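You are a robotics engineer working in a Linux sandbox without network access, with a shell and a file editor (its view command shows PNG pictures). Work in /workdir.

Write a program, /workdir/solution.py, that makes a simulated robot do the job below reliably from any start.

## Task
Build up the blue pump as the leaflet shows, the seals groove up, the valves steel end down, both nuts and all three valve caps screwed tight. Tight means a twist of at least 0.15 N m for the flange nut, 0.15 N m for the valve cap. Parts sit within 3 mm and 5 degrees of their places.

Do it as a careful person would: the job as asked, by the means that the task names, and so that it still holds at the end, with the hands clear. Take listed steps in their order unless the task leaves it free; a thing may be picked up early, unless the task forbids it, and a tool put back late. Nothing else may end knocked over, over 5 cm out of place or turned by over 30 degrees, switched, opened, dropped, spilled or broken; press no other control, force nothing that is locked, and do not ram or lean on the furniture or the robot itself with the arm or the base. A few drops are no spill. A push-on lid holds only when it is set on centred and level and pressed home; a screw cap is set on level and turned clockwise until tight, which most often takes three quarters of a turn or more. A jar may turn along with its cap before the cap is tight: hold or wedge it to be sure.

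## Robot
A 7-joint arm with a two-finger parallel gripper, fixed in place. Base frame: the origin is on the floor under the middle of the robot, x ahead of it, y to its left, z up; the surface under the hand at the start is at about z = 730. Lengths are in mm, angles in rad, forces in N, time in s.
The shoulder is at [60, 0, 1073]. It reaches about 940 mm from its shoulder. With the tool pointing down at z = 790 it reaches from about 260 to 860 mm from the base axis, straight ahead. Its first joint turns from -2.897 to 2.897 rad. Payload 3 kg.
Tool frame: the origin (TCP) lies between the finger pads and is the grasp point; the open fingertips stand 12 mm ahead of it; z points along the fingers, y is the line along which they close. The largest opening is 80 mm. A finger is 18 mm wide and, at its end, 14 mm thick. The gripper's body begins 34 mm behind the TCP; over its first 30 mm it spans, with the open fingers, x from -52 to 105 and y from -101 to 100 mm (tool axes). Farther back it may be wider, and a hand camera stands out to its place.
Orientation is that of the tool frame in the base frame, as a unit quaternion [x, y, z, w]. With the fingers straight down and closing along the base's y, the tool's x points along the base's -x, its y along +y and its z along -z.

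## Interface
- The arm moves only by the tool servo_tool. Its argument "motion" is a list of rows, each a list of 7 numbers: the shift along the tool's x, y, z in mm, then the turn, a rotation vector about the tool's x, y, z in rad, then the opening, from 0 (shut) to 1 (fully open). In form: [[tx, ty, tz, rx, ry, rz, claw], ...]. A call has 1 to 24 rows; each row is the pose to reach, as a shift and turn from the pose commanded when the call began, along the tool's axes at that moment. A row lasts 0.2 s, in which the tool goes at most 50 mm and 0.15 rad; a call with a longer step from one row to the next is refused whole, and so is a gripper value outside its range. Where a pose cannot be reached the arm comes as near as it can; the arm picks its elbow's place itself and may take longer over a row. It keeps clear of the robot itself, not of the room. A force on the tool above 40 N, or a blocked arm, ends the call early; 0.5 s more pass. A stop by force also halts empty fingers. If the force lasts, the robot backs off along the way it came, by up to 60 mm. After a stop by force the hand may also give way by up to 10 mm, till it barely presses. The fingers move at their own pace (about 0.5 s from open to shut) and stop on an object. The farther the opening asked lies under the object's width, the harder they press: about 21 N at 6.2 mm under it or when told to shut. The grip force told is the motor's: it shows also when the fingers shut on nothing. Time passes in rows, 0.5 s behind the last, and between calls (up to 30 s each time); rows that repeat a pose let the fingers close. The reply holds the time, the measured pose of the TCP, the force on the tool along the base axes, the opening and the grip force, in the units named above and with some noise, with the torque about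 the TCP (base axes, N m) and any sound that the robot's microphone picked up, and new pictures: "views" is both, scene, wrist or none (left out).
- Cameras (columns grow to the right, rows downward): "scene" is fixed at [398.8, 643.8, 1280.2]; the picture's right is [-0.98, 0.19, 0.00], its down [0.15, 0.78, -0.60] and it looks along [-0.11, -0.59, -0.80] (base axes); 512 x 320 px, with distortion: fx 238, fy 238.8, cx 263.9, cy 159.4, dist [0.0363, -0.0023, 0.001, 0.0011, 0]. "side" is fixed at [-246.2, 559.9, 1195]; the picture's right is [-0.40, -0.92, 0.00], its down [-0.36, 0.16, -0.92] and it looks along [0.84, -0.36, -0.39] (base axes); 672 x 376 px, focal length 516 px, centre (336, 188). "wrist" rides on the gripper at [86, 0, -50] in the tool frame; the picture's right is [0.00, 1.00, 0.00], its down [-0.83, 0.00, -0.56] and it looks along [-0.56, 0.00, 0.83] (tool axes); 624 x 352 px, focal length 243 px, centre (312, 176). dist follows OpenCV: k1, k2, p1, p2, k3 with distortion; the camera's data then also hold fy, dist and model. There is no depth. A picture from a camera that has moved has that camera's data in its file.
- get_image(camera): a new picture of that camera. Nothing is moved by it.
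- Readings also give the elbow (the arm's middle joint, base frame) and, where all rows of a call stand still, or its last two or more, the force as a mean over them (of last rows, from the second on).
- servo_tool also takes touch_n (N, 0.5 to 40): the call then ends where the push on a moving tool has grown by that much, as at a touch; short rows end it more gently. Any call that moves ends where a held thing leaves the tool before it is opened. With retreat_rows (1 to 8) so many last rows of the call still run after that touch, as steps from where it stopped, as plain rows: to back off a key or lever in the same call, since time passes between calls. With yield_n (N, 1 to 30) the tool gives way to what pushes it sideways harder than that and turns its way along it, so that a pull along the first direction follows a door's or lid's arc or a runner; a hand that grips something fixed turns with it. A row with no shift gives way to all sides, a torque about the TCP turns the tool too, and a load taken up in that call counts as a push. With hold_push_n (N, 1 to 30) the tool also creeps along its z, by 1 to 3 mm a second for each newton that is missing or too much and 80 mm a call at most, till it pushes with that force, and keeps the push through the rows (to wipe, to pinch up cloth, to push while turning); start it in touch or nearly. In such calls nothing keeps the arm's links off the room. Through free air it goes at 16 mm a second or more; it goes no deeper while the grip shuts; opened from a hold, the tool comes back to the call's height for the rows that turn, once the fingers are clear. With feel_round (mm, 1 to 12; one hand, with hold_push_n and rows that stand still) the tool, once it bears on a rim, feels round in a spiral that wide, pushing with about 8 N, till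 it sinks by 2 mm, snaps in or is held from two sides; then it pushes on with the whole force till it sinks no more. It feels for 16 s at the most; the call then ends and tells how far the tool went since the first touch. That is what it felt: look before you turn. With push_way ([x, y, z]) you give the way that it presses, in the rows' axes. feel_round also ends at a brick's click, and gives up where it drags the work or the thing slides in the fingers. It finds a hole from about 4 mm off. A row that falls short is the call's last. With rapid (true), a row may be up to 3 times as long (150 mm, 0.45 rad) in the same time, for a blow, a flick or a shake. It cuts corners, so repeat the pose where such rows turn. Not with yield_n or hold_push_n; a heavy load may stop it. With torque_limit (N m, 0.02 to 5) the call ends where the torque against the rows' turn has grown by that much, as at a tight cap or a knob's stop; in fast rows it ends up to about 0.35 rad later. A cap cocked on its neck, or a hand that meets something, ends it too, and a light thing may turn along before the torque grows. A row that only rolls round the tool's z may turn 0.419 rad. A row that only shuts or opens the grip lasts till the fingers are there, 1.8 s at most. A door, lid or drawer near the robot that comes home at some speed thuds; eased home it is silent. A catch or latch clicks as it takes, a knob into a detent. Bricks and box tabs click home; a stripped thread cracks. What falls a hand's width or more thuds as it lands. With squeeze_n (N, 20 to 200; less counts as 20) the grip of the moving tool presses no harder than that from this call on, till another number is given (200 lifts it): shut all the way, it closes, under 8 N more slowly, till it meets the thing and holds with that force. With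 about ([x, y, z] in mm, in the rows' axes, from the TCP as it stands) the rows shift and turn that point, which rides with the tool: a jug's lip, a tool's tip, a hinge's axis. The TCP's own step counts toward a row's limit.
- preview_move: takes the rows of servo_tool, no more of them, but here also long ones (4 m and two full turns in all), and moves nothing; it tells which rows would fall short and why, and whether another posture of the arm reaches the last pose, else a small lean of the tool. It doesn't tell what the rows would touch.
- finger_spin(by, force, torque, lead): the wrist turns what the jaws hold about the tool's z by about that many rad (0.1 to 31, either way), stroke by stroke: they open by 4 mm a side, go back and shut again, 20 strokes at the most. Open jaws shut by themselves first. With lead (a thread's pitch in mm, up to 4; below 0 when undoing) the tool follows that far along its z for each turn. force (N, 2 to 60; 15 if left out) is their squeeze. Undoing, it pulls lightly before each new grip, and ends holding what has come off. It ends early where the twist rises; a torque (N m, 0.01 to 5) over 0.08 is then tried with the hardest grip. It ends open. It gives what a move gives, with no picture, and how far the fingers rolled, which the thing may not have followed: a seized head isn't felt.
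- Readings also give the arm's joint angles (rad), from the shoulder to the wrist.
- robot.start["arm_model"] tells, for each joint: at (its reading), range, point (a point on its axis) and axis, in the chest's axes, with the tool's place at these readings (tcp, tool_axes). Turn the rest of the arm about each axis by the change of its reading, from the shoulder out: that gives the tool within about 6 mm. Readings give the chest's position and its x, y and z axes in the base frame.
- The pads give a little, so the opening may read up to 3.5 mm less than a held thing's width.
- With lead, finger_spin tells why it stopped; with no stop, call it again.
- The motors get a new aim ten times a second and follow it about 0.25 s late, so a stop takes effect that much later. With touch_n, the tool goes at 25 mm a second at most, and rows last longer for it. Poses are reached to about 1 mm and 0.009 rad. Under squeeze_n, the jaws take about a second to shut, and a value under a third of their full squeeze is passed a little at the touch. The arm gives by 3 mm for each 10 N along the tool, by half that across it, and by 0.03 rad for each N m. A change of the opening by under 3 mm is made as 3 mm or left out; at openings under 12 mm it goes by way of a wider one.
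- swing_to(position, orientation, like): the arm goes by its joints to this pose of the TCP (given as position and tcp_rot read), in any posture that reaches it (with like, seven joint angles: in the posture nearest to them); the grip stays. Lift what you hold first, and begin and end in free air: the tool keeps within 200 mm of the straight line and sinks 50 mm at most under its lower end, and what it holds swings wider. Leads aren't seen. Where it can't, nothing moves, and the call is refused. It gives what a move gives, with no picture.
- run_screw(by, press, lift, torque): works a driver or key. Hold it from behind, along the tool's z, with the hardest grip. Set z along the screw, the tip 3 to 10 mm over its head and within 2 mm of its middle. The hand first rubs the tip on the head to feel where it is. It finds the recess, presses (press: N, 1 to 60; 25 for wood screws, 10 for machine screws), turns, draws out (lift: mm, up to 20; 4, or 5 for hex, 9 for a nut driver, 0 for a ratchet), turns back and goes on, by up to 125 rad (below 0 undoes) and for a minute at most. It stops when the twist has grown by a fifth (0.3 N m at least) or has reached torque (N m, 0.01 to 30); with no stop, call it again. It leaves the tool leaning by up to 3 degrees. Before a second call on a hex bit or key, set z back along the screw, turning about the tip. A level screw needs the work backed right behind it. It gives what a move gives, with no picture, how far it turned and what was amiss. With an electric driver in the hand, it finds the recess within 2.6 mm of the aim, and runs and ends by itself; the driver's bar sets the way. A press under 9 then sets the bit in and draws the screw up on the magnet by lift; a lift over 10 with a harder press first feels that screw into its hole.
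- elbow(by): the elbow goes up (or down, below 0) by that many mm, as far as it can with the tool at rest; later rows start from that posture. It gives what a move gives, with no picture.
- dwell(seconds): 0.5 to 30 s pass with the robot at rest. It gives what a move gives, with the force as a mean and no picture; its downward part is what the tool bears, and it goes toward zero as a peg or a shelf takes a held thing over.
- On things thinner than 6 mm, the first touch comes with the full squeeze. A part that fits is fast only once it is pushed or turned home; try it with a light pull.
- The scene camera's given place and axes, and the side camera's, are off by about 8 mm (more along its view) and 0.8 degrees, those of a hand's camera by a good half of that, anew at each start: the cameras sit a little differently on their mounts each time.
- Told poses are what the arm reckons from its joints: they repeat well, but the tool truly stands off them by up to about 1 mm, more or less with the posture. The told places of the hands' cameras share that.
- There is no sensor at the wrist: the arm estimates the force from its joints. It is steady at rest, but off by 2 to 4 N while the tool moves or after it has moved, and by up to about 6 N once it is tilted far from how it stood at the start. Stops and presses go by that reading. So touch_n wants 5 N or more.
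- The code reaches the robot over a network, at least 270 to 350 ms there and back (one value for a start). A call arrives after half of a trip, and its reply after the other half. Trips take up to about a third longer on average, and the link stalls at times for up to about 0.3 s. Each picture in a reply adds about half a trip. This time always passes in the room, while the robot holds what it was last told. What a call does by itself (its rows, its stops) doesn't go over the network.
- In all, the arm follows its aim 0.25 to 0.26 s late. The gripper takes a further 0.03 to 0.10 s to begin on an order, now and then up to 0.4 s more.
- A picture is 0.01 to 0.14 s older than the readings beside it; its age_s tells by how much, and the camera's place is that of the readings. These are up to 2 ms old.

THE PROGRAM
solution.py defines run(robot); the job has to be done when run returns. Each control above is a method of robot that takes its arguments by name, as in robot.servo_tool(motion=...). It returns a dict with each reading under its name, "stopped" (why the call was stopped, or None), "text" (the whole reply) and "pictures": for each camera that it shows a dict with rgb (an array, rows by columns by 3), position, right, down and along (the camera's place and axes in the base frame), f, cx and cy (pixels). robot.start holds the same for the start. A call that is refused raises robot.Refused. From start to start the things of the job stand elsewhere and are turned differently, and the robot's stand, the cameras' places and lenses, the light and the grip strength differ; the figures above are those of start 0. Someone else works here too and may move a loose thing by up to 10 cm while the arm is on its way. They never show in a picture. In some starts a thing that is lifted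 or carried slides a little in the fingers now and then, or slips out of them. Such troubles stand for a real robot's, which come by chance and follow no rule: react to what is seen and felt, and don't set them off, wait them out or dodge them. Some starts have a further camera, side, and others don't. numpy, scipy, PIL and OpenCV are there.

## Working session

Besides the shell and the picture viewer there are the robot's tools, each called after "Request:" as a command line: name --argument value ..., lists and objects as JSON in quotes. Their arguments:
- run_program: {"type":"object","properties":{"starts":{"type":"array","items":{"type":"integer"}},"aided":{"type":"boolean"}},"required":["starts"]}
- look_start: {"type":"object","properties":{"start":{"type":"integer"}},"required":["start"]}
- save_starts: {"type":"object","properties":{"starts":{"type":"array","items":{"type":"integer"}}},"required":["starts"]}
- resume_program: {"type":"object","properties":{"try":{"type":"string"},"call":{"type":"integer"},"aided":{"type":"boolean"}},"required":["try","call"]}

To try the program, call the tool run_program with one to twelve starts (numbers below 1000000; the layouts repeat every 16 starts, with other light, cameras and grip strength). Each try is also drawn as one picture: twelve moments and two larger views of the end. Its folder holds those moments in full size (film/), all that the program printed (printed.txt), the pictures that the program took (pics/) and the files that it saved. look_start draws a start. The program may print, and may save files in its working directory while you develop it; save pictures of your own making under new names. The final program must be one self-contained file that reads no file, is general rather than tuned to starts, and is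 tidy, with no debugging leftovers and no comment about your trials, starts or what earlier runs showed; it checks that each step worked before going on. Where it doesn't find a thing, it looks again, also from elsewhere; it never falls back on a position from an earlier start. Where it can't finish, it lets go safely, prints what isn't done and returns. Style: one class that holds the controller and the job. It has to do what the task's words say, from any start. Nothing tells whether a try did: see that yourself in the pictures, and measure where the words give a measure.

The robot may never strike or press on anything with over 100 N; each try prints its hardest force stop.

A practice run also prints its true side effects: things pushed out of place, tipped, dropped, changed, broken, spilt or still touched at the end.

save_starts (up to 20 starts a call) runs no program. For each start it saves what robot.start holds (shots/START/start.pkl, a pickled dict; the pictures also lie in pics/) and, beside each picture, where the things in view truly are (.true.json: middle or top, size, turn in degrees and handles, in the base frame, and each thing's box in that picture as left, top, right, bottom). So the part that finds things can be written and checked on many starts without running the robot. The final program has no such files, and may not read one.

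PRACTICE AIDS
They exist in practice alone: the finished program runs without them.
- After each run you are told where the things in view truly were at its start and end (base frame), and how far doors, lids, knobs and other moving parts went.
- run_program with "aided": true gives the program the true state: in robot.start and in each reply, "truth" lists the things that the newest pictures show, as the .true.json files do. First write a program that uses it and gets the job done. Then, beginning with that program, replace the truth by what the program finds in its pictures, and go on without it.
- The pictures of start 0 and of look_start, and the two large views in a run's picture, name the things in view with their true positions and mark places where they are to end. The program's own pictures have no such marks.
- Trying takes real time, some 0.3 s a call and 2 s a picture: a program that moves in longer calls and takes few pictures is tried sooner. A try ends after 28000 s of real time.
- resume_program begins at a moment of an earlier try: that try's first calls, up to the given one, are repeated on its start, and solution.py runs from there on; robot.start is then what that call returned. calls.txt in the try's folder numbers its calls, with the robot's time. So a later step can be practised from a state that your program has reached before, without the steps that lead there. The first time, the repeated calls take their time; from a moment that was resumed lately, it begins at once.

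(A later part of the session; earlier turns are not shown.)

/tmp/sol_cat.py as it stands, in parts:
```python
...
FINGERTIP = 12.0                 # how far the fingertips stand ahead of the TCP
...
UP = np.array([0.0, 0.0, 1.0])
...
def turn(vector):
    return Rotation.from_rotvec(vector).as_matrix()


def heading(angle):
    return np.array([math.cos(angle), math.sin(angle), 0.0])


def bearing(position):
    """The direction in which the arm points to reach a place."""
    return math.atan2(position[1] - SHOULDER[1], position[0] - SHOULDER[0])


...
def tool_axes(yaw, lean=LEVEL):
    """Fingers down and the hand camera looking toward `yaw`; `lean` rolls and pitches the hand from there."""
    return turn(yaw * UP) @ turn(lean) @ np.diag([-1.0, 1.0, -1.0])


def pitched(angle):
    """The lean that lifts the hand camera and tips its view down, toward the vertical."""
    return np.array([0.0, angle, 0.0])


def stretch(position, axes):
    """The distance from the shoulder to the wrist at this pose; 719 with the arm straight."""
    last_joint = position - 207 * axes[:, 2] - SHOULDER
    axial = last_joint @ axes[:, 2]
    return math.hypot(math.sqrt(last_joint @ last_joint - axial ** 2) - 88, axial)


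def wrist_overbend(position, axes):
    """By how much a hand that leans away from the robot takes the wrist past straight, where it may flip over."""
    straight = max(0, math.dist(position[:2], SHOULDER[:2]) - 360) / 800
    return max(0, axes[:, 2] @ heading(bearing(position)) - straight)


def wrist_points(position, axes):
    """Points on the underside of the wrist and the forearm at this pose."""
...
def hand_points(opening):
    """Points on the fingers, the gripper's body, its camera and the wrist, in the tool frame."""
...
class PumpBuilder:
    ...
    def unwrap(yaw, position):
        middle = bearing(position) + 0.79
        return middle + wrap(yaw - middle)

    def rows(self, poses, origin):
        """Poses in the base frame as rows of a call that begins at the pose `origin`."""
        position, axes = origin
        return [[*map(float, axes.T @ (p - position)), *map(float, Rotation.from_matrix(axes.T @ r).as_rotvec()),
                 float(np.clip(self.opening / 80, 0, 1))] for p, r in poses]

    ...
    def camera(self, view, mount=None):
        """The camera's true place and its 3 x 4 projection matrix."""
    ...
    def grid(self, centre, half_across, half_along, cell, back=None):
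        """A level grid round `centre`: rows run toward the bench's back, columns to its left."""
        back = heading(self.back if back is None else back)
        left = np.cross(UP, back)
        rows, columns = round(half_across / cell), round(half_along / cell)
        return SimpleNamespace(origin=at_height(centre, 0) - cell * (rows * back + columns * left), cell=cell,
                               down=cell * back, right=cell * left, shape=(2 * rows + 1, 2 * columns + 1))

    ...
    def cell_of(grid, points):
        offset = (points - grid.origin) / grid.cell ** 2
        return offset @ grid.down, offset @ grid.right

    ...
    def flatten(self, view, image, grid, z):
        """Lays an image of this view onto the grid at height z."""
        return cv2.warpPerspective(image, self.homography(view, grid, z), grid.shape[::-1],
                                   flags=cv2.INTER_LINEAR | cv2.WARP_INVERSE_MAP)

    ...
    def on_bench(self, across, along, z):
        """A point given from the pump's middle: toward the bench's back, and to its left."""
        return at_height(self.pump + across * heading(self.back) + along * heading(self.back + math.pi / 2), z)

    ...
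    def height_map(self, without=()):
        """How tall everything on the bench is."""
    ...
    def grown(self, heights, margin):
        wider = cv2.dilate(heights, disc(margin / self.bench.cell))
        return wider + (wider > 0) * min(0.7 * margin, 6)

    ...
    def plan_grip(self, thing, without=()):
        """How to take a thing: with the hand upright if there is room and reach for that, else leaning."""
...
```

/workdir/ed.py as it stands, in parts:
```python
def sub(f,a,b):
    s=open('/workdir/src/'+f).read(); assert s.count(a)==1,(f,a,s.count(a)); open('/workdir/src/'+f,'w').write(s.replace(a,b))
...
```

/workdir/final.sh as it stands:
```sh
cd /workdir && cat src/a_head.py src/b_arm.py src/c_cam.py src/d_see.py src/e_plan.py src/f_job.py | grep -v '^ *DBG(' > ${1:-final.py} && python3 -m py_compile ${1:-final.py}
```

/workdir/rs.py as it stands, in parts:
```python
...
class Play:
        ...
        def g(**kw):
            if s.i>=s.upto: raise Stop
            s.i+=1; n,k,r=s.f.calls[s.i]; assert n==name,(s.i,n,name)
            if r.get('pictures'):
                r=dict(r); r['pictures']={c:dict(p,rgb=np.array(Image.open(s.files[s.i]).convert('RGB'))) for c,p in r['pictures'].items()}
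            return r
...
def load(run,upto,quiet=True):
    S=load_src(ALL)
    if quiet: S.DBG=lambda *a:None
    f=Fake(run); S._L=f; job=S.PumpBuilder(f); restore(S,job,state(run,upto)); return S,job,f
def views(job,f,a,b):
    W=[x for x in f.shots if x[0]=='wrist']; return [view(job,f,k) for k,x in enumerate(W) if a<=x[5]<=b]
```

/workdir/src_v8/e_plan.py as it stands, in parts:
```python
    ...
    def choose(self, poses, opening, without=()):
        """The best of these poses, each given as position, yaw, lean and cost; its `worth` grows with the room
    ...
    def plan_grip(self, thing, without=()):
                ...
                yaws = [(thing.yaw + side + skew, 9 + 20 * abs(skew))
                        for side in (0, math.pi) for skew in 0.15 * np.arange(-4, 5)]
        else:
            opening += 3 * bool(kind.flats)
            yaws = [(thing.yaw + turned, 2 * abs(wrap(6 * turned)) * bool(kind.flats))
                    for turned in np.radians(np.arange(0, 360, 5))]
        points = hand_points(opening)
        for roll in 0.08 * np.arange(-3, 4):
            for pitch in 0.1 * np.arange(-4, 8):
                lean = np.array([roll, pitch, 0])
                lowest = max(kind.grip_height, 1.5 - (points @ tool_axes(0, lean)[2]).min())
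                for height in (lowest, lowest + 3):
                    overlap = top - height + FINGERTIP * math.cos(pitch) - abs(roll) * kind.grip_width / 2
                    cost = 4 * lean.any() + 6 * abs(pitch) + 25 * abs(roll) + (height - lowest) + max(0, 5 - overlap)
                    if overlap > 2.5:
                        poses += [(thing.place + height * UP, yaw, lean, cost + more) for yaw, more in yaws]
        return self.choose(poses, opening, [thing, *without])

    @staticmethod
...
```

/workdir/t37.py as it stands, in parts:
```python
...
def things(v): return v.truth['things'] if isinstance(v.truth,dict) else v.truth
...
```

```bash
cd /workdir && grep -n -v "merits\|carry" runs/062_start148/out.txt | sed -n '/pick.*seal/,/pick.*head/p' | cut -c1-220 | head -90
```

```text
66:pick 181 seal [387.88 600.28] yaw 1.83 [0. 0. 0.] 12
67:   travel [0.32 0.12 1.3 ]  [ 0.71  0.84  0.41  1.63 -0.45  0.76 -0.51]
68:  refind seal [0.23 0.92] str 0.73 share 0.87 None est [388.11 601.2 ]
69:  down [0.39 0.7  0.  ] 
70:  shut [ 0.39  0.4  -0.1 ] 26.1 1.7 
71:  inhand shut w 26.1 f 1.7
73:   travel [-0.03 -0.2   0.7 ]  [ 0.08  0.42  0.56  2.18 -0.38  0.63 -1.44]
74:  inhand hover w 26.1 f 1.2
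75:  !! 209 [505.5, 336.7, 830.4] 26.1 stopped in row 1: the held thing left the tool; the commanded pose is 
76:   lower 0.1 False [0.4, 0.2, 2.2]
77:   lower 0.2 False [1.2, 0.2, 0.1]
78:   lower 3.1 False [-0.2, -0.9, 8.1]
79:  !! 222 [505.6, 336.1, 823.2] 20.3 stopped in row 4: the force on the tool passed its limit at 40 N (the 
80:   lower 3.7 True [-1.8, -0.5, 7.9]
81:  press -0.8
82:pick 224 seal [326.14 243.18] yaw 1.05 [0. 0. 0.] 12
83:   travel [-0.64  0.62  0.3 ]  [ 0.13  0.22  0.47  2.79 -0.57  0.18  0.11]
84:  refind seal [ 0.25 -0.04] str 0.75 share 0.82 None est [326.39 243.14]
85:  down [-0.09 -0.24  0.  ] 
86:  regrip 25.0 
87:  !! 235 [326.2, 242.9, 743.8] 26.1 stopped in row 5: the held thing left the tool; the commanded pose is 
88:  shut [-0.19 -0.24  0.3 ] 26.1 1.7 
89:  inhand shut w 26.1 f 1.7
91:   travel [ 0.33 -1.25 -0.7 ]  [-0.07  0.5   0.8   2.18 -0.58  0.68 -1.23]
92:  inhand hover w 26.1 f 1.5
93:   lower 1.7 True [1.3, -0.4, 0.3]
94:   lower 1.4 False [0.8, -0.6, 3.0]
95:   lower 0.5 False [-0.2, -1.1, 0.7]
96:   lower 2.9 False [-1.5, -2.4, 9.1]
97:   lower 3.9 True [-0.5, -1.8, 4.5]
98:  press -0.6
99:pick 258 seal [512.22 480.32] yaw 4.19 [0. 0. 0.] 8.5
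100:   travel [0.28 0.98 0.1 ]  [ 0.08  1.01  0.87  1.69 -0.95  0.92 -2.84]
101:  refind seal [-0.09  0.39] str 0.76 share 0.88 None est [512.13 480.7 ]
102:  down [ 0.27 -0.4   0.8 ] 
103:  !! 269 [511.8, 480.8, 743.3] 26.1 stopped in row 4: the held thing left the tool; the commanded pose is 
104:  shut [-0.33  0.1  -0.2 ] 26.1 1.4 
105:  inhand shut w 26.1 f 1.4
107:   travel [-1.    0.41 -0.4 ]  [ 0.03  0.49  0.78  2.18 -0.56  0.68 -1.15]
108:  inhand hover w 26.1 f 1.6
109:   lower 0.5 False [0.5, 0.6, 2.8]
110:   lower 0.3 False [2.3, 0.5, 0.5]
111:   lower 2.8 False [-3.4, -5.8, 23.0]
112:   lower 3.8 True [1.5, 0.1, 5.6]
113:  press -0.7
114:draw [396.09 318.6  730.  ] 0.57 namespace(position=array([480.96, 244.54, 782.  ]), yaw=np.float64(6.8484742901133115), lean=array([0., 0., 0.]), opening=0, merit=np.float64(5.624511744660534), worth=10, stroke=arra
115:  !! 290 [434.7, 406.5, 832.1] 17.6 stopped in row 2: the force on the tool passed its limit at 51 N (the 
116:  !! 291 [434.7, 406.4, 832.2] 17.6 stopped in row 2: the force on the tool passed its limit at 40 N (the 
117:straighten 292 [ 0.09  0.55  0.71  2.18 -0.6   0.61 -1.07]
118:  !! 292 [434.7, 406.4, 832.2] 17.6 stopped in row 2: the force on the tool passed its limit at 43 N (the 
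119:  !! 293 [434.7, 406.4, 832.3] 17.6 stopped in row 2: the force on the tool passed its limit at 40 N (the 
120:  !! 294 [433.9, 402.6, 834.6] 0.0 the force on the tool passed its limit at 40 N (the readings are from 
121:   -> [ 0.15  0.49  0.64  2.22 -0.52  0.55 -1.04] [433.9 402.6 834.6] the force on the tool passed its limit at 40 N (the readings 0.0
122:   -> [ 0.72 -0.23  0.01  2.52  0.01  0.85 -0.79] [386.2 295.2 999.6]  0.0
123:   travel [-0.76 -0.24 -0.1 ]  [ 0.56  0.3  -0.03  2.44  0.02  0.4  -0.05]
124:   lower 0.4 False [0.6, 0.7, 0.6]
125:   travel [0.68 0.42 0.2 ]  [ 0.65  0.08  0.08  2.37 -0.01  0.69 -0.04]
128:head [375.82 308.86 730.     0.     0.     0.26] [0.82, 0.24, 0.19, 0.18, 0.22, 0.2, 0.38, 0.33, 0.33, 0.0]
129:things cap(558,53) val(442,143) val(632,291) val(487,70) nut(704,286) cap(568,411) nut(768,304) cap(386,194) hea(376,309) str(201,556)1.5 str(254,609)1.5 unk(107,542)1.4 unk(566,306)1.4 unk(811,418)1.4
130:pick 328 head [375.82 308.86] yaw 1.83 [0 0 0] 6
```

View /workdir/v/t52.png

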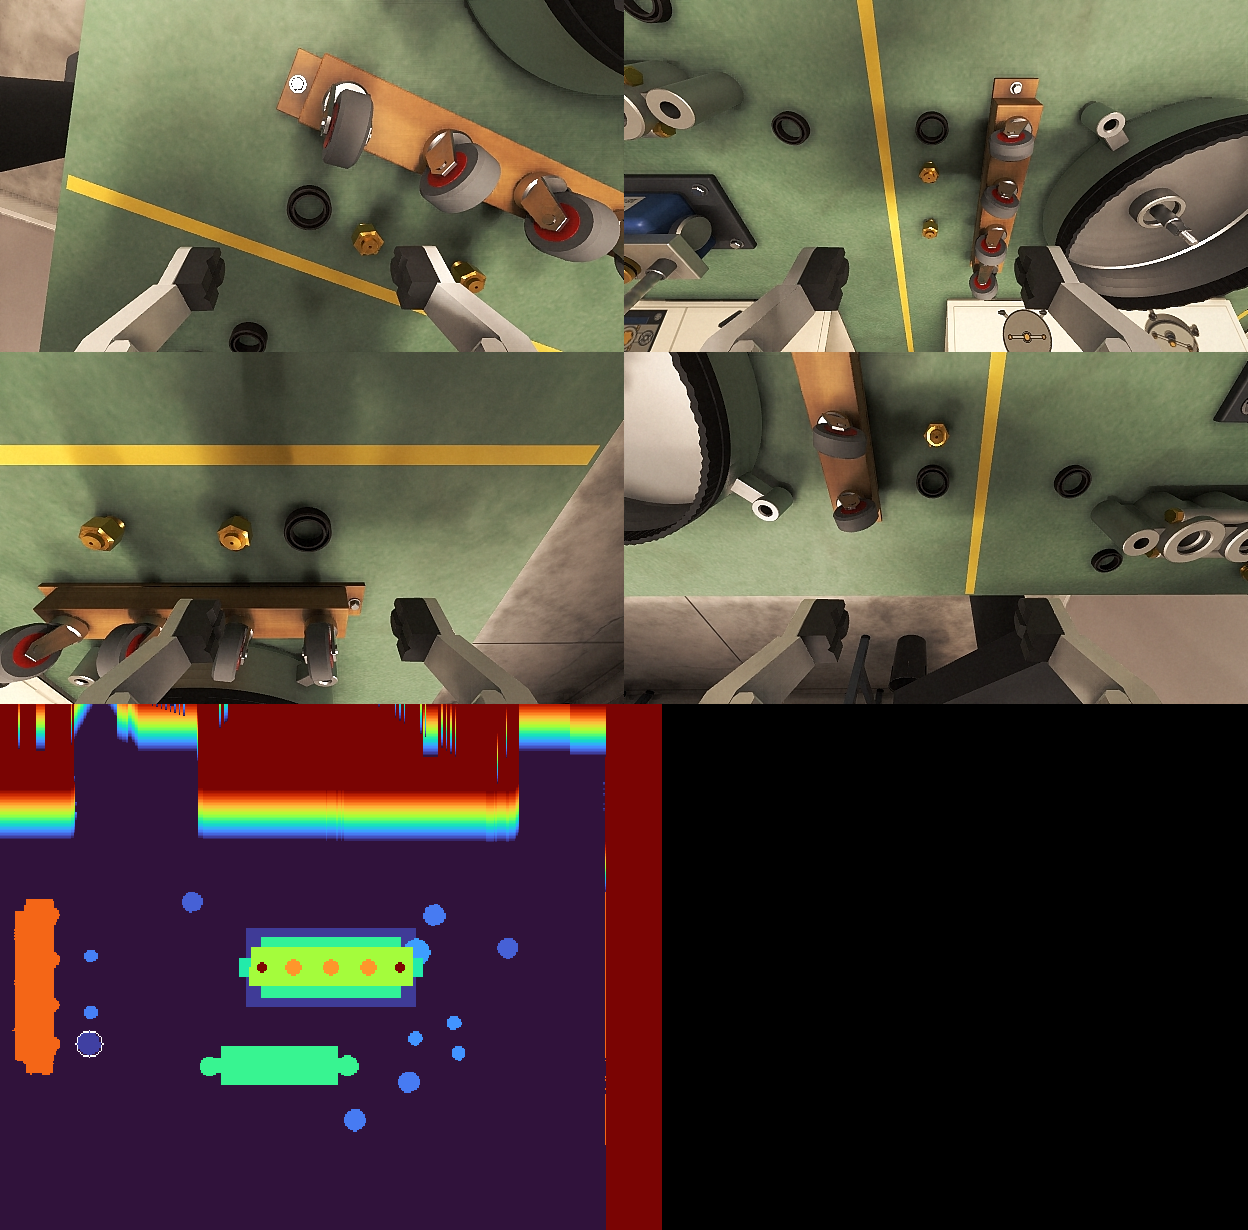

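```bash
cd /workdir && grep -H "^pick.*head\|^draw" runs/05[0-9]_*/out.txt runs/06*/out.txt | awk '{print}' | grep -E " (0|6)$|draw" | grep -v None | cut -c1-130; grep -h -i -A12 '"name": ".*\(rail\|caster\|castor\)' shots/*/*.true.json | head -0; python3 - <<'E'
import json,glob,collections
seen={}
for p in glob.glob('/workdir/shots/*/**/*.true.json',recursive=True)+glob.glob('/workdir/start0/pics/*.true.json'):
    T=json.load(open(p)); T=T['things'] if isinstance(T,dict) else T
    for t in T: seen.setdefault(t['name'],t)
for k,t in seen.items(): print(k,{a:t[a] for a in t if a in('size','foot_top_z','centre')})
import pickle,numpy as np
C=pickle.load(open('/workdir/runs/062_start148/log.pkl','rb'))
for i in list(range(218,224))+list(range(285,291)):
    n,k,r=C[i]; print(i,n,len(k.get('motion',[])),np.round(k['motion'][-1][:3],1) if 'motion' in k else '',k.get('touch_n'),r['position'],r['wrist_force'],(r.get('stopped') or '')[:160])
E
```

```text
runs/052_start100/out.txt:pick 342 head [396.77 319.09] yaw 2.14 [-0.17  0.    0.  ] 0
runs/057_start100/out.txt:pick 322 head [396.71 319.1 ] yaw 2.14 [-0.17  0.    0.  ] 0
runs/057_start36/out.txt:pick 261 head [395.38 318.69] yaw 2.13 [-0.17  0.    0.  ] 0
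runs/058_start116/out.txt:pick 323 head [395.82 318.57] yaw 2.13 [-0.17  0.    0.  ] 0
runs/060_start132/out.txt:pick 275 head [395.14 318.81] yaw 2.14 [-0.17  0.    0.  ] 0
runs/061_start139/out.txt:draw [399.76 321.21 730.  ] 0.99 namespace(position=array([323.5 , 401.98, 782.  ]), yaw=np.float64(7.53
runs/062_start148/out.txt:draw [396.09 318.6  730.  ] 0.57 namespace(position=array([480.96, 244.54, 782.  ]), yaw=np.float64(6.84
runs/062_start148/out.txt:pick 328 head [375.82 308.86] yaw 1.83 [0 0 0] 6
alloy pump head {'centre': [390.0, 189.0, 755.0], 'size': [210.0, 48.0, 49.0], 'foot_top_z': [730.0, 779.0]}
hollow dowel {'centre': [621.0, 352.0, 736.0], 'size': [15.0, 15.0, 12.0], 'foot_top_z': [730.0, 742.0]}
seal retainer {'centre': [292.0, 361.0, 735.0], 'size': [32.0, 32.0, 10.0], 'foot_top_z': [730.0, 740.0]}
cup seal {'centre': [218.0, 385.0, 734.0], 'size': [28.0, 28.0, 8.0], 'foot_top_z': [730.0, 738.0]}
cage valve {'centre': [579.0, 123.0, 742.0], 'size': [16.0, 16.0, 24.0], 'foot_top_z': [730.0, 754.0]}
flange nut {'centre': [762.0, 246.0, 737.0], 'size': [24.0, 24.0, 14.0], 'foot_top_z': [730.0, 744.0]}
valve cap {'centre': [479.0, 65.0, 739.0], 'size': [28.0, 24.0, 19.0], 'foot_top_z': [730.0, 749.0]}
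218 servo_tool 1 [ 0.1 -0.4 -0.2] None [506.8, 337.4, 852.7] [1.4, 0.4, -0.8] 
219 servo_tool 1 [ 0.1  1.2 -0.1] None [505.6, 336.1, 852.8] [1.6, 1.6, -0.8] 
220 servo_tool 13 [ 0.  -0.1 25.3] 13 [505.2, 336.1, 827.7] [1.2, 0.2, 0.1] 
221 servo_tool 9 [ 0.  -0.   8.2] 13 [505.4, 336.1, 822.6] [-0.2, -0.9, 8.1] 
222 servo_tool 4 [-0.  -0.   3.1] 13 [505.6, 336.1, 823.2] [-1.8, -0.5, 7.9] stopped in row 4: the force on the tool passed its limit at 40 N (the readings are from after the stop); the commanded pose is now the measured one
223 servo_tool 2 [ -0.   0. -10.] None [505.5, 336.0, 832.2] [0.5, 0.2, -1.9] 
285 servo_tool 1 [ 0.1 -0.4  0. ] None [434.6, 406.7, 851.5] [0.8, 1.1, -1.4] 
286 servo_tool 12 [ 0.1 -0.1 24. ] 13 [435.0, 407.0, 827.8] [2.3, 0.5, 0.5] 
287 servo_tool 9 [ 0.  -0.   8.3] 13 [435.4, 406.9, 822.3] [-3.4, -5.8, 23.0] 
288 servo_tool 3 [-0.  -0.   2.8] 13 [435.0, 406.9, 823.3] [1.5, 0.1, 5.6] stopped in row 3: the force on the tool changed by as much as was asked; the commanded pose now lies on the row's line, as far along as the tool got
289 servo_tool 2 [ -0.   0. -10.] None [434.8, 406.4, 831.8] [1.9, 0.2, -2.3] 
290 servo_tool 3 [ -0.1   0.2 -73.2] None [434.7, 406.5, 832.1] [6.0, 4.2, -2.0] stopped in row 2: the force on the tool passed its limit at 51 N (the readings are from after the stop); the commanded pose is now the measured onegrep: shots/*/*.true.json: No such file or directory
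```

```bash
cd /workdir && cat t50.py; cat x/skew.py | head -60
```

```text
"""at the start places of all parts: views for inspect, and grips if the part had fallen there"""
from t37 import *
from multiprocessing import Pool
cv2.setNumThreads(1)
def one(run):
    job,f,W,V=prep(run); vs=V[1:7]+[view(job,f,k) for k in range(15,27)]
    job.read_bench(vs); out=[]
    order=[s.kind for s in S.STEPS]
    while job.to_do:
        step,along=job.to_do[0]
        thing,grip=job.next_pick(step.kind)
        if not thing or thing.kind is not step.kind: thing=([t for t in job.things if t.kind is step.kind]+[None])[0]
        if not thing: job.to_do.pop(0); continue
        job.things=[t for t in job.things if t is not thing]
        if not thing.kind.big:
            u=S.SimpleNamespace(kind=S.UNKNOWN,place=thing.place,yaw=0); job.things.append(u)
            n=sum(bool(job.viewpoint(thing.place,w)) for w in job.back+np.arange(-1,3)*math.pi/2); job.things.pop()
            res=''
            for kind in [k for k in S.FALLEN if k.upright is thing.kind]:
                for yaw in (np.arange(8)*math.pi/4 if kind.tilt<3 else [0]):
                    t=S.SimpleNamespace(kind=kind,place=thing.place,yaw=yaw); job.things.append(t)
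                    g=job.plan_grip(t)
                    if g: res+='+' if job.serves(g,kind) else 'o'
                    else:
                        others=[o for o in job.things if o is not t and o.kind.grip_width and math.dist(o.place,t.place)<170]
                        res+='m' if any(job.plan_grip(t,[o]) for o in others) else '-'
                    job.things.pop()
            if n<3 or '-' in res:
                d=thing.place-job.pump
                out.append(f"[{thing.kind.name[:3]} r{math.dist(thing.place[:2],(60,0)):.0f} at {d@S.heading(job.back):.0f},{d@S.heading(job.back+math.pi/2):.0f} v{n} {res}]")
        job.head_on|=step.kind is S.HEAD; job.to_do.pop(0)
    return f"{int(run.split('start')[1])%16} "+' '.join(out)
if __name__=='__main__':
    R={}
    for run in sorted(glob.glob('runs/05*')):
        if os.path.exists(run+'/log.pkl') and run[5:8] not in('053','054','055','056'): R[int(run.split('start')[1])%16]=run
    with Pool(2) as p:
        for l in p.imap(one,[R[k] for k in sorted(R)]): print(l,flush=True)
import copy
def make_fallen(job,K,n):
    side,*rest=[k for k in FALLEN if k.upright is K]
    start=fallen(K,(180,K.grip_width+(4 if K is NUT else 0)))[0]; start.then=side
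    flip=copy.copy(side); flip.tilt=math.pi-side.tilt+1e-9; flip.then=rest[0] if rest else K
    for _ in range(3):
        job.fetch(K)
        if job.set_aside(start): break
    thing=job.things[-1]; thing.kind=start
    if K is NUT: thing.yaw=0
    for m in range(n):
        for _ in range(3):
            kind=thing.kind; grip=job.plan_grip(thing)
            if not grip or not job.pick(thing,grip): DBG('NOGRIP',grip); return
            if job.serves(grip,kind): job.turn_over(); break
            job.set_aside(); thing=job.things[-1]
        thing=job.things[-1]; job.to_height(800,10)
        t=SHOW(job,_NM[K.name],'made'); DBG('MADE',K.name,m,t and t['tilt'],t and np.array(t['centre'][:2])-thing.place[:2])
        if not t or abs(t['tilt']-90)>30 or m==n-1: break
        thing.place=at_height(t['centre'],BENCH); thing.kind=flip
    thing.kind=UNKNOWN
def only(job,K):
    spare=copy.copy(K); spare.name='spare'; spare.upright=spare
    parts=sorted([t for t in job.things if t.kind is K],key=lambda t:-getattr(job.plan_grip(t),'merit',-99))
    for t in parts[1:]: t.kind=spare
    step=[s for s in STEPS if s.kind is K][0]
    job.to_do=[(s,a) for s,a in job.to_do if s is not step]+[(step,0.0)]
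def DEV(job):
    far=max([t for t in job.things if t.kind is NUT],key=lambda t:math.dist(t.place[:2],SHOULDER[:2]))
    far.kind=UNKNOWN; far.place=far.place+[2,-2,0]; job.inspect(far); DBG('FAR',far.kind.name,far.place)
    plan=[(VALVE,0.6,0.0),(CAP,-0.45,0.08)] if job.pump[1]<0 else [(DOWEL,0.6,0.08),(NUT,-0.45,0.0),(VALVE,0.3,0.16)]
    for K,skew,roll in plan:
        try:
            only(job,K); make_fallen(job,K,1)
            DBG('RECOVER',K.name,len(_L.calls))
            job.survey()
            thing=next((t for t in job.things if t.kind.name==K.name),None)
            if thing and 0<thing.kind.tilt<3:
                lean=np.array([roll,0,0]); op=thing.kind.grip_width+17
                h=max(16.3,1.5-(hand_points(op)@tool_axes(0,lean)[2]).min())
                grip=job.choose([(thing.place+h*UP,thing.yaw+side+skew,lean,0) for side in (0,math.pi)],op,[thing])
                if grip:
                    ok=job.pick(thing,grip); t=SHOW(job,_NM[K.name],'skewed'); DBG('SKEW',K.name,skew,roll,ok,job.width)
                    if ok: job.set_aside(); DBG('ASIDE',job.things[-1].place,job.things[-1].yaw); SHOW(job,_NM[K.name],'aside')
                    else: job.survey()
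            job.fetch(K)
            t=SHOW(job,_NM[K.name],'got'); DBG('GOT',K.name,t and t['tilt'],len(_L.calls))
            job.set_aside()
        except RuntimeError as e:
            DBG('GAVE UP',e)
            if job.held: job.withdraw()
            job.to_do=[(s,a) for s,a in job.to_do if s.kind is not K]
```

```bash
cd /workdir && cat > t53.py <<'E'
"""what follows a `lower` that ran to its end but stayed short"""
import glob,re,collections,numpy as np
st=collections.defaultdict(list)
for p in sorted(glob.glob('runs/058*/out.txt')+glob.glob('runs/06[02]*/out.txt')):
    L=[l.rstrip() for l in open(p)]; kind=''; ctx=''
    for i,l in enumerate(L):
        if l.startswith('pick'): kind=l.split()[2]
        m=re.match(r'   lower (\S+) False \[.*, (\S+)\]',l)
        if m and float(m[1])>1:
            rest=[x for x in L[i+1:i+6] if '!!' not in x]
            n=re.match(r'   lower (\S+) (\w+)',rest[0]) if rest else None
            nxt=next((x.split()[0] for x in rest if not x.startswith('   lower')),'?')
            st[kind,nxt].append((float(m[1]),float(m[2]),float(n[1]) if n else np.nan))
for k,v in sorted(st.items()):
    v=np.array(v); d=v[:,0]-v[:,2]
    print(k,len(v),'short %.1f..%.1f'%(v[:,0].min(),v[:,0].max()),'force %.0f..%.0f'%(v[:,1].min(),v[:,1].max()),'gain',np.round(np.nanpercentile(d,[0,50,90,100]),1) if np.isfinite(d).any() else '', 'gain>1:',v[d>1].tolist()[:4])
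E
python3 t53.py 2>/dev/null
```

```text
('cap', 'pick') 23 short 1.2..1.6 force 0..10 gain [0.  0.  0.  0.1] gain>1: []
('cap', 'press') 1 short 3.5..3.5 force 6..6 gain [0. 0. 0. 0.] gain>1: []
('cap', 'set') 1 short 3.8..3.8 force 7..7 gain [0. 0. 0. 0.] gain>1: []
('dowel', 'pick') 14 short 1.2..1.7 force 2..6 gain [-0.1  0.   0.   0. ] gain>1: []
('dowel', 'seen') 1 short 1.2..1.2 force 2..2 gain [2.4 2.4 2.4 2.4] gain>1: [[1.2, 1.8, -1.2]]
('head', 'draw') 1 short 1.1..1.1 force -2..-2 gain  gain>1: []
('head', 'pick') 10 short 1.3..1.7 force -4..9 gain [-0.3  0.   0.1  0.1] gain>1: []
('head', 'press') 60 short 3.7..5.2 force 7..24 gain [-0.2  0.   0.   0.1] gain>1: []
('nut', 'pick') 9 short 1.2..1.7 force 1..7 gain [0. 0. 0. 0.] gain>1: []
('nut', 'press') 1 short 3.8..3.8 force 6..6 gain [-0.1 -0.1 -0.1 -0.1] gain>1: []
('nut', 'set') 2 short 3.7..3.8 force 4..5 gain [0. 0. 0. 0.] gain>1: []
('retainer', 'pick') 22 short 1.1..2.7 force -0..11 gain [0.  0.  0.  0.1] gain>1: []
('retainer', 'press') 1 short 1.1..1.1 force 2..2 gain [1.3 1.3 1.3 1.3] gain>1: [[1.1, 2.4, -0.2]]
('retainer', 'seen') 2 short 1.2..1.5 force 1..1 gain [2.  2.1 2.2 2.2] gain>1: [[1.2, 1.2, -0.8], [1.5, 1.0, -0.7]]
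('seal', '?') 4 short 1.3..3.4 force 3..6 gain [-9.2  1.1  2.3  2.7] gain>1: [[1.3, 2.6, 0.0], [2.7, 3.4, 0.0]]
('seal', 'press') 173 short 1.1..3.8 force -0..23 gain [-1.6  0.3  2.   3.5] gain>1: [[1.1, 2.2, -0.4], [3.5, 4.4, 0.1], [3.7, 4.1, 0.2], [2.7, 4.0, -0.3]]
('valve', 'pick') 1 short 1.5..1.5 force 5..5 gain [-0.1 -0.1 -0.1 -0.1] gain>1: []
('valve', 'press') 3 short 1.1..1.2 force 1..4 gain [0.9 1.8 2.  2. ] gain>1: [[1.1, 3.3, -0.7], [1.2, 3.9, -0.8]]
```

```bash
cd /workdir && cat > t54.py <<'E'
"""coverage of grips for upright parts that were moved toward the neighbouring station"""
from rs import *
import math,time,sys
from multiprocessing import Pool
cv2.setNumThreads(1)
S,job,f=load('runs/062_start143',600)
seal=[t for t in job.things if t.kind.name=='seal'][0]
t=time.time(); print('case',job.plan_grip(seal),time.time()-t)
job.things=[t for t in job.things if t.kind is S.JET]
print([(round((t.place-job.pump)@S.heading(job.back)),round((t.place-job.pump)@S.heading(job.back+math.pi/2))) for t in job.things])
H=job.height_map(); D=cv2.distanceTransform(np.uint8(H==0),cv2.DIST_L2,5)*2
def row(a):
    kind,along=a; kind=getattr(S,kind); s=''
    for across in range(-180,121,15):
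        p=job.on_bench(across,along,730); r,c=job.cell_of(job.bench,p)
        if D[int(round(r)),int(round(c))]<kind.radius+8: s+=' .'; continue
        th=S.SimpleNamespace(kind=kind,place=p,yaw=0.3); job.things.append(th); g=job.plan_grip(th); job.things.pop()
        s+=' '+('-' if not g else 'o' if not g.worth else '+')
    return f'{kind.name[:4]:4} {along} {s}'
with Pool(2) as P:
    for l in P.imap(row,[(k,a) for k in sys.argv[1:] for a in (280,295,310,325,340)]): print(l,flush=True)
E
nproc; time python3 t54.py SEAL RETAINER DOWEL
```

```text
2
case None 0.15528607368469238
[(15, 320), (-60, 320)]
seal 280  + + + + + + + + + + + + + + + + + + + + +
seal 295  + + + + + + + . . . + + . . . + + + + + +
seal 310  + + + + + + + . . . - - . . . o + + + + +
seal 325  + + + + + o - . . . - - . . . - o + + + +
seal 340  + + + - - - - . . . - - . . . - - - - - o
reta 280  + + + + + + + + + + + + + + + + + + + + +
reta 295  + + + + + + + . . . + + . . . + + + + + +
reta 310  + + + + + + . . . . . . . . . + + + + + +
reta 325  + + + + + - . . . . . . . . . - o + + + +
reta 340  + + + - - . . . . . - - . . . - . . - - o
dowe 280  + + + + + + + + + + + + + + + + + + + + +
dowe 295  + + + + + + + + + + + + + + + + + + + + +
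dowe 310  + + + + + + o . . . o - . . . + + + + + +
dowe 325  + + + + + + - . . . - - . . . - + + + + +
dowe 340  + + + - - - - - . - - - - . - - - - - o +
real	0m23.359s
user	0m36.557s
sys	0m0.594s
```

```bash
cd /workdir && python3 - <<'E'
from ed import *
sub('e_plan.py',"""            for pitch in 0.1 * np.arange(-4, 8):
                lean = np.array([roll, pitch, 0])
                lowest = max(kind.grip_height, 1.5 - (points @ tool_axes(0, lean)[2]).min())
                for height in (lowest, lowest + 3):
                    overlap = top - height + FINGERTIP * math.cos(pitch) - abs(roll) * kind.grip_width / 2
                    cost = 4 * lean.any() + 6 * abs(pitch) + 25 * abs(roll) + (height - lowest) + max(0, 5 - overlap)
                    if overlap > 2.5:
                        poses += [(thing.place + height * UP, yaw, lean, cost + more) for yaw, more in yaws]
        return self.choose(poses, opening, [thing, *without])
""","""            for pitch in 0.1 * np.arange(-4, 9):
                lean = np.array([roll, pitch, 0])
                lowest = max(kind.grip_height, 1.5 - (points @ tool_axes(0, lean)[2]).min())
                for height in (lowest, lowest + 3):
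                    overlap = top - height + FINGERTIP - abs(roll) * kind.grip_width / 2
                    cost = 4 * lean.any() + 6 * abs(pitch) + 25 * abs(roll) + (height - lowest) + max(0, 5 - overlap)
                    if overlap > 2.5:
                        poses += [(thing.place + height * UP, yaw, lean, cost + more) for yaw, more in yaws]
        return self.choose(poses, opening, [thing, *without]) or self.choose(poses, opening - 6, [thing, *without])
""")
E
time python3 t54.py SEAL RETAINER DOWEL
```

```text
case None 0.3299143314361572
[(15, 320), (-60, 320)]
seal 280  + + + + + + + + + + + + + + + + + + + + +
seal 295  + + + + + + + . . . + + . . . + + + + + +
seal 310  + + + + + + + . . . - - . . . + + + + + +
seal 325  + + + + + o - . . . - - . . . - o + + + +
seal 340  + + + - - o - . . . - - . . . - - - - - o
reta 280  + + + + + + + + + + + + + + + + + + + + +
reta 295  + + + + + + + . . . + + . . . + + + + + +
reta 310  + + + + + + . . . . . . . . . + + + + + +
reta 325  + + + + + o . . . . . . . . . - o + + + +
reta 340  + + + - - . . . . . - - . . . - . . - - o
dowe 280  + + + + + + + + + + + + + + + + + + + + +
dowe 295  + + + + + + + + + + + + + + + + + + + + +
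dowe 310  + + + + + + o . . . o o . . . + + + + + +
dowe 325  + + + + + + o . . . - o . . . - + + + + +
dowe 340  + + + + - o + o . - - o o . - - o o o + +
real	0m33.445s
user	0m52.455s
sys	0m0.675s
```

```bash
cd /workdir && cat > t55.py <<'E'
from rs import *
import math
S,job,f=load('runs/062_start143',600)
seal=[t for t in job.things if t.kind.name=='seal'][0]
H=job.grown(job.height_map([seal]),2); res=[]
for opening in (39,33):
  pts=S.hand_points(opening)
  for roll in 0.08*np.arange(-3,4):
    for pitch in 0.1*np.arange(-6,11):
        lean=np.array([roll,pitch,0]); h=max(13.5,1.5-(pts@S.tool_axes(0,lean)[2]).min())
        for yaw in np.radians(np.arange(0,360,5)):
            ax=S.tool_axes(job.back+yaw,lean); p=seal.place+h*S.UP
            P=np.vstack([p+pts@ax.T,S.wrist_points(p,ax)])
            c=np.clip(np.round(job.cell_of(job.bench,P)).astype(int).T,0,np.array(H.shape)-1)
            room=P[:,2]-730-H[tuple(c.T)]; k=room.argmin()
            res.append((room[k],opening,roll,pitch,math.degrees(yaw),8-h+12-abs(roll)*13,pts[k] if k<len(pts) else 'wrist',H[tuple(c[k])],S.wrist_overbend(p,ax),abs(job.unwrap(job.back+yaw,p)-S.bearing(p)-0.79),S.stretch(p,ax)))
res.sort(key=lambda r:-r[0])
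for r in res[:25]: print([np.round(x,2).tolist() if not isinstance(x,str) else x for x in r])
print('with overlap'); 
for r in [r for r in res if r[5]>2.5][:12]: print([np.round(x,2).tolist() if not isinstance(x,str) else x for x in r])
V=views(job,f,470,485)
def tri(px):
    A=[];b=[]
    for k,(u,v) in px.items():
        M=job.camera(V[k])[1]
        for r in (u*M[2]-M[0],v*M[2]-M[1]): A.append(r[:3]); b.append(-r[3])
    p=np.linalg.lstsq(np.array(A),np.array(b),rcond=None)[0]; d=p-job.pump
    return round(d@S.heading(job.back)),round(d@S.heading(job.back+math.pi/2)),round(p[2]-730)
for i,v in enumerate(V): cv2.imwrite(f'v/t55_{i}.png',cv2.resize(v.rgb[...,::-1],None,fx=2,fy=2,interpolation=cv2.INTER_CUBIC))
# flatten the four views at several heights
g=job.grid(job.on_bench(-60,385,0),110,60,0.5); rows=[]
for z in (60,75,90):
    rows.append(np.hstack([job.flatten(v,v.rgb,g,730+z)[::-1,::-1,::-1] for v in V]))
cv2.imwrite('v/t55.png',np.vstack(rows))
E
python3 t55.py
```

```text
[1.5, 39, -0.24, -0.6, 50.0, -13.55, [110.0, 15.0, -45.0], 0.0, 0.35, 0.37, 414.66]
[1.5, 39, -0.24, -0.6, 55.0, -13.55, [110.0, 15.0, -45.0], 0.0, 0.35, 0.29, 414.71]
[1.5, 39, -0.24, -0.6, 60.0, -13.55, [110.0, 15.0, -45.0], 0.0, 0.34, 0.2, 414.9]
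[1.5, 39, -0.24, -0.6, 65.0, -13.55, [110.0, 15.0, -45.0], 0.0, 0.33, 0.11, 415.38]
[1.5, 39, -0.24, -0.6, 70.0, -13.55, [110.0, 15.0, -45.0], 0.0, 0.31, 0.03, 416.32]
[1.5, 39, -0.24, -0.6, 75.0, -13.55, [110.0, 15.0, -45.0], 0.0, 0.29, 0.06, 417.87]
[1.5, 39, -0.24, -0.6, 80.0, -13.55, [110.0, 15.0, -45.0], 0.0, 0.26, 0.15, 420.17]
[1.5, 39, -0.24, -0.6, 100.0, -13.55, [110.0, 15.0, -45.0], 0.0, 0.12, 0.5, 438.0]
[1.5, 39, -0.24, -0.6, 105.0, -13.55, [110.0, 15.0, -45.0], 0.0, 0.08, 0.59, 444.59]
[1.5, 39, -0.24, -0.6, 115.0, -13.55, [110.0, 15.0, -45.0], 0.0, 0, 0.76, 459.95]
[1.5, 39, -0.24, -0.6, 120.0, -13.55, [110.0, 15.0, -45.0], 0.0, 0, 0.85, 468.55]
[1.5, 39, -0.24, -0.5, 55.0, -6.73, [9.0, 33.5, 12.0], 0.0, 0.28, 0.29, 419.58]
[1.5, 39, -0.24, -0.5, 60.0, -6.73, [9.0, 33.5, 12.0], 0.0, 0.27, 0.2, 419.86]
[1.5, 39, -0.24, -0.5, 110.0, -6.73, [9.0, 33.5, 12.0], 0.0, 0.03, 0.67, 450.23]
[1.5, 39, -0.24, -0.5, 115.0, -6.73, [9.0, 33.5, 12.0], 0.0, 0, 0.76, 456.76]
[1.5, 39, -0.24, -0.5, 120.0, -6.73, [9.0, 33.5, 12.0], 0.0, 0, 0.85, 463.82]
[1.5, 39, -0.24, -0.4, 110.0, -6.56, [9.0, 33.5, 12.0], 0.0, 0.02, 0.67, 447.35]
[1.5, 39, -0.24, -0.4, 115.0, -6.56, [9.0, 33.5, 12.0], 0.0, 0, 0.76, 452.5]
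[1.5, 39, -0.24, -0.3, 110.0, -6.22, [9.0, 33.5, 12.0], 0.0, 0.02, 0.67, 445.57]
[1.5, 39, -0.24, 0.5, 225.0, -6.73, [-9.0, 33.5, 12.0], 0.0, 0.13, 2.68, 435.51]
[1.5, 39, -0.24, 0.6, 220.0, -6.72, [-9.0, 33.5, 12.0], 0.0, 0.24, 2.59, 425.17]
[1.5, 39, -0.24, 0.7, 215.0, -6.55, [-9.0, 33.5, 12.0], 0.0, 0.35, 2.51, 419.26]
[1.5, 39, -0.24, 0.7, 220.0, -6.55, [-9.0, 33.5, 12.0], 0.0, 0.32, 2.59, 421.23]
[1.5, 39, -0.16, -0.6, 45.0, -11.07, [110.0, 15.0, -45.0], 0.0, 0.33, 0.46, 415.59]
[1.5, 39, -0.16, -0.6, 50.0, -11.07, [110.0, 15.0, -45.0], 0.0, 0.33, 0.37, 415.76]
with overlap
[1.5, 39, 0.0, 0.6, 225.0, 3.51, [-9.0, 19.5, 12.0], 0.0, 0.29, 2.68, 423.17]
[1.5, 39, 0.0, 0.7, 220.0, 3.52, [-9.0, 19.5, 12.0], 0.0, 0.38, 2.59, 421.61]
[1.5, 39, 0.0, 0.7, 225.0, 3.52, [-9.0, 19.5, 12.0], 0.0, 0.36, 2.68, 421.63]
[1.5, 33, 0.0, 0.6, 225.0, 3.51, [-9.0, 16.5, 12.0], 0.0, 0.29, 2.68, 423.17]
[1.5, 33, 0.0, 0.7, 220.0, 3.52, [-9.0, 16.5, 12.0], 0.0, 0.38, 2.59, 421.61]
[1.5, 33, 0.0, 0.7, 225.0, 3.52, [-9.0, 16.5, 12.0], 0.0, 0.36, 2.68, 421.63]
[-2.67, 39, 0.0, 0.8, 300.0, 3.68, 'wrist', 50.4, 0, 2.29, 526.58]
[-2.67, 33, 0.0, 0.8, 300.0, 3.68, 'wrist', 50.4, 0, 2.29, 526.58]
[-4.6, 39, 0.0, 0.7, 295.0, 3.52, [-9.0, 28.3, -8.0], 21.4, 0, 2.38, 507.63]
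[-4.6, 33, 0.0, 0.7, 290.0, 3.52, [-9.0, 29.7, -8.0], 21.4, 0, 2.47, 497.29]
[-4.6, 33, 0.0, 0.7, 295.0, 3.52, [-9.0, 29.7, -8.0], 21.4, 0, 2.38, 507.63]
[-4.86, 39, 0.0, 0.6, 295.0, 3.51, [76.0, 15.0, -45.0], 101.4, 0, 2.38, 501.39]
```

View /workdir/v/t55.png

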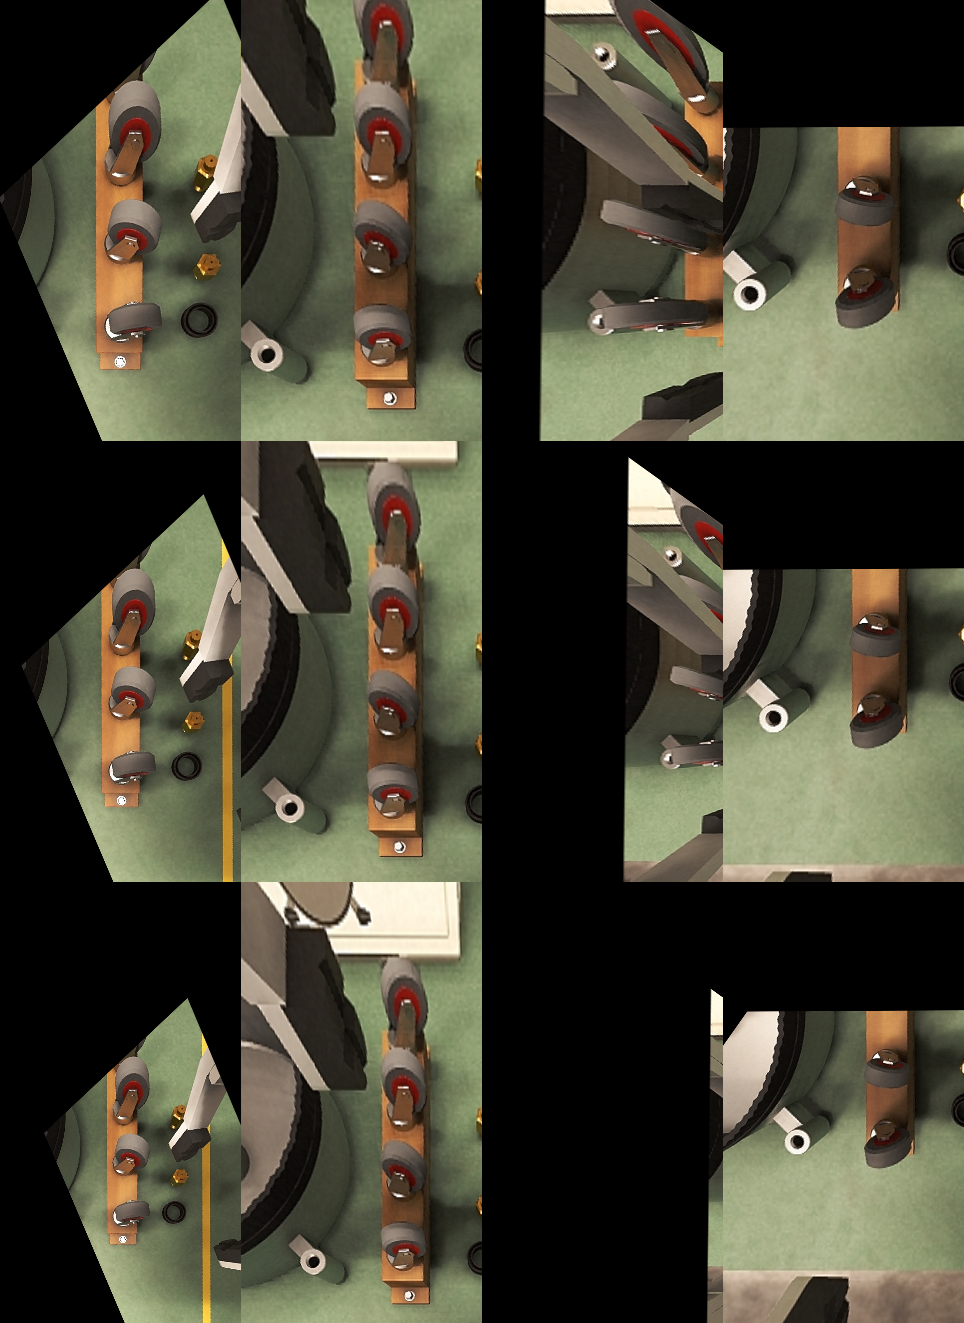

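```bash
cd /workdir && cat > t56.py <<'E'
"""coverage with off-centre grips and drag poses"""
from rs import *
import math,time,sys
from multiprocessing import Pool
cv2.setNumThreads(1)
S,job,f=load('runs/062_start143',600)
seal=[t for t in job.things if t.kind.name=='seal'][0]
def shifted(th):
    kind=th.kind; op=kind.grip_width+8; pts=S.hand_points(op); poses=[]
    for pitch in 0.1*np.arange(-4,9):
        lean=S.pitched(pitch); h=max(kind.grip_height,1.5-(pts@S.tool_axes(0,lean)[2]).min())
        if kind.height-h+12>2.5:
            poses+=[(th.place+h*S.UP+s*S.heading(y),y,lean,6*abs(pitch)) for y in np.radians(np.arange(0,360,5)) for s in (-5,5)]
    return job.choose(poses,op,[th])
def drag(th):
    pts=S.hand_points(0); poses=[]
    for pitch in 0.1*np.arange(-5,9):
        lean=S.pitched(pitch); tip=pts[pts[:,2]==12]@S.tool_axes(0,lean).T; low=tip[tip[:,2]<tip[:,2].min()+0.01].mean(0)
        poses+=[(th.place+th.kind.height*S.UP-S.turn(y*S.UP)@low,y,lean,6*abs(pitch)) for y in np.radians(np.arange(0,360,10))]
    return job.choose(poses,0,[th])
print('case',shifted(seal),'\n',drag(seal),job.back)
job.things=[t for t in job.things if t.kind is S.JET]
H=job.height_map(); D=cv2.distanceTransform(np.uint8(H==0),cv2.DIST_L2,5)*2
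def row(a):
    kind,along=a; kind=getattr(S,kind); s=''
    for across in range(-150,106,15):
        p=job.on_bench(across,along,730); r,c=job.cell_of(job.bench,p)
        if D[int(round(r)),int(round(c))]<kind.radius+8: s+='  .'; continue
        th=S.SimpleNamespace(kind=kind,place=p,yaw=0.3); job.things.append(th); g=job.plan_grip(th)
        s+=' '+(' +' if g else '-s'[bool(shifted(th))]+'-d'[bool(drag(th))]); job.things.pop()
    return f'{kind.name[:4]:4} {along} {s}'
with Pool(2) as P:
    for l in P.imap(row,[(k,a) for k in sys.argv[1:] for a in (310,325,340)]): print(l,flush=True)
E
time python3 t56.py SEAL RETAINER DOWEL; python3 - <<'E'
import glob,re,numpy as np,math
# where "someone else" or slips have put things: distance moved, from the refind failures
for p in sorted(glob.glob('/workdir/runs/05[78]*/out.txt')+glob.glob('/workdir/runs/06[02]*/out.txt')):
    L=open(p).read().split('\n'); pump=None
    for i,l in enumerate(L):
        if l.startswith('calib ['): v=[float(x) for x in re.findall(r'-?\d+\.\d*',l)]; pump=np.array(v[:2]); b=v[5]; b=b if np.array([math.cos(b),math.sin(b)])@pump>0 else b+math.pi
        m=re.match(r'  refind (\w+) .* str (\S+) share (\S+) .*est \[\s*(\S+)\s+(\S+)\s*\]',l)
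        if m and (float(m[2])<0.47 or float(m[3])<0.3):
            n=next((re.match(r"inspect \d+ \[\s*(\S+)\s+(\S+)\s*\] \d \('"+m[1],x) for x in L[i:i+40] if re.match(r"inspect \d+ \[\s*(\S+)\s+(\S+)\s*\] \d \('"+m[1],x)),None)
            f=lambda q:np.round([(q-pump)@[math.cos(b),math.sin(b)],(q-pump)@[-math.sin(b),math.cos(b)]])
            print(p[14:26],m[1],f(np.array([float(m[4]),float(m[5])])),'->',n and f(np.array([float(n[1]),float(n[2])])))
E
```

```text
case namespace(position=array([241.324, 523.065, 745.624]), yaw=np.float64(1.7453292519943295), lean=array([ 0. , -0.3,  0. ]), opening=34, merit=np.float64(3.735786437711909), worth=6) 
 namespace(position=array([239.077, 529.632, 752.846]), yaw=np.float64(2.2689280275926285), lean=array([ 0. , -0.5,  0. ]), opening=0, merit=np.float64(6.875994724782161), worth=10) 0.7844623271045705
seal 310   +  +  +  +  +  .  .  . sd sd  .  .  .  +  +  +  +  +
seal 325   +  +  +  + -d  .  .  . -d -d  .  .  . -d  +  +  +  +
seal 340   + sd sd  + -d  .  .  . -d -d  .  .  . -d -d -d -d sd
reta 310   +  +  +  +  .  .  .  .  .  .  .  .  .  +  +  +  +  +
reta 325   +  +  +  +  .  .  .  .  .  .  .  .  . -d  +  +  +  +
reta 340   + sd sd  .  .  .  .  . -d -d  .  .  . -d  .  . -d sd
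dowe 310   +  +  +  +  +  .  .  .  +  +  .  .  .  +  +  +  +  +
dowe 325   +  +  +  +  +  .  .  . -d  +  .  .  . -d  +  +  +  +
dowe 340   +  + sd  +  +  +  . -- -d  +  +  . -- -d  +  +  +  +
058_start117 seal [79. 85.] -> [81. -5.]
058_start120 dowel [ 98. 177.] -> [101. 260.]
058_start123 dowel [113.  29.] -> [ 75. 107.]
060_start130 retainer [70. 52.] -> [ 84. -37.]
060_start133 dowel [-187.  154.] -> [-132.  226.]
060_start134 dowel [ 85. 246.] -> [ 87. 173.]
060_start137 dowel [-31. 246.] -> [-98. 260.]
062_start140 retainer [-76. -12.] -> [-80.  37.]
062_start143 seal [-114.  270.] -> [-102.  323.]
062_start147 dowel [ 93. -70.] -> [ 107. -131.]
062_start148 nut [ 162. -260.] -> [ 105. -188.]
real	0m34.634s
user	0m55.448s
sys	0m0.487s
```

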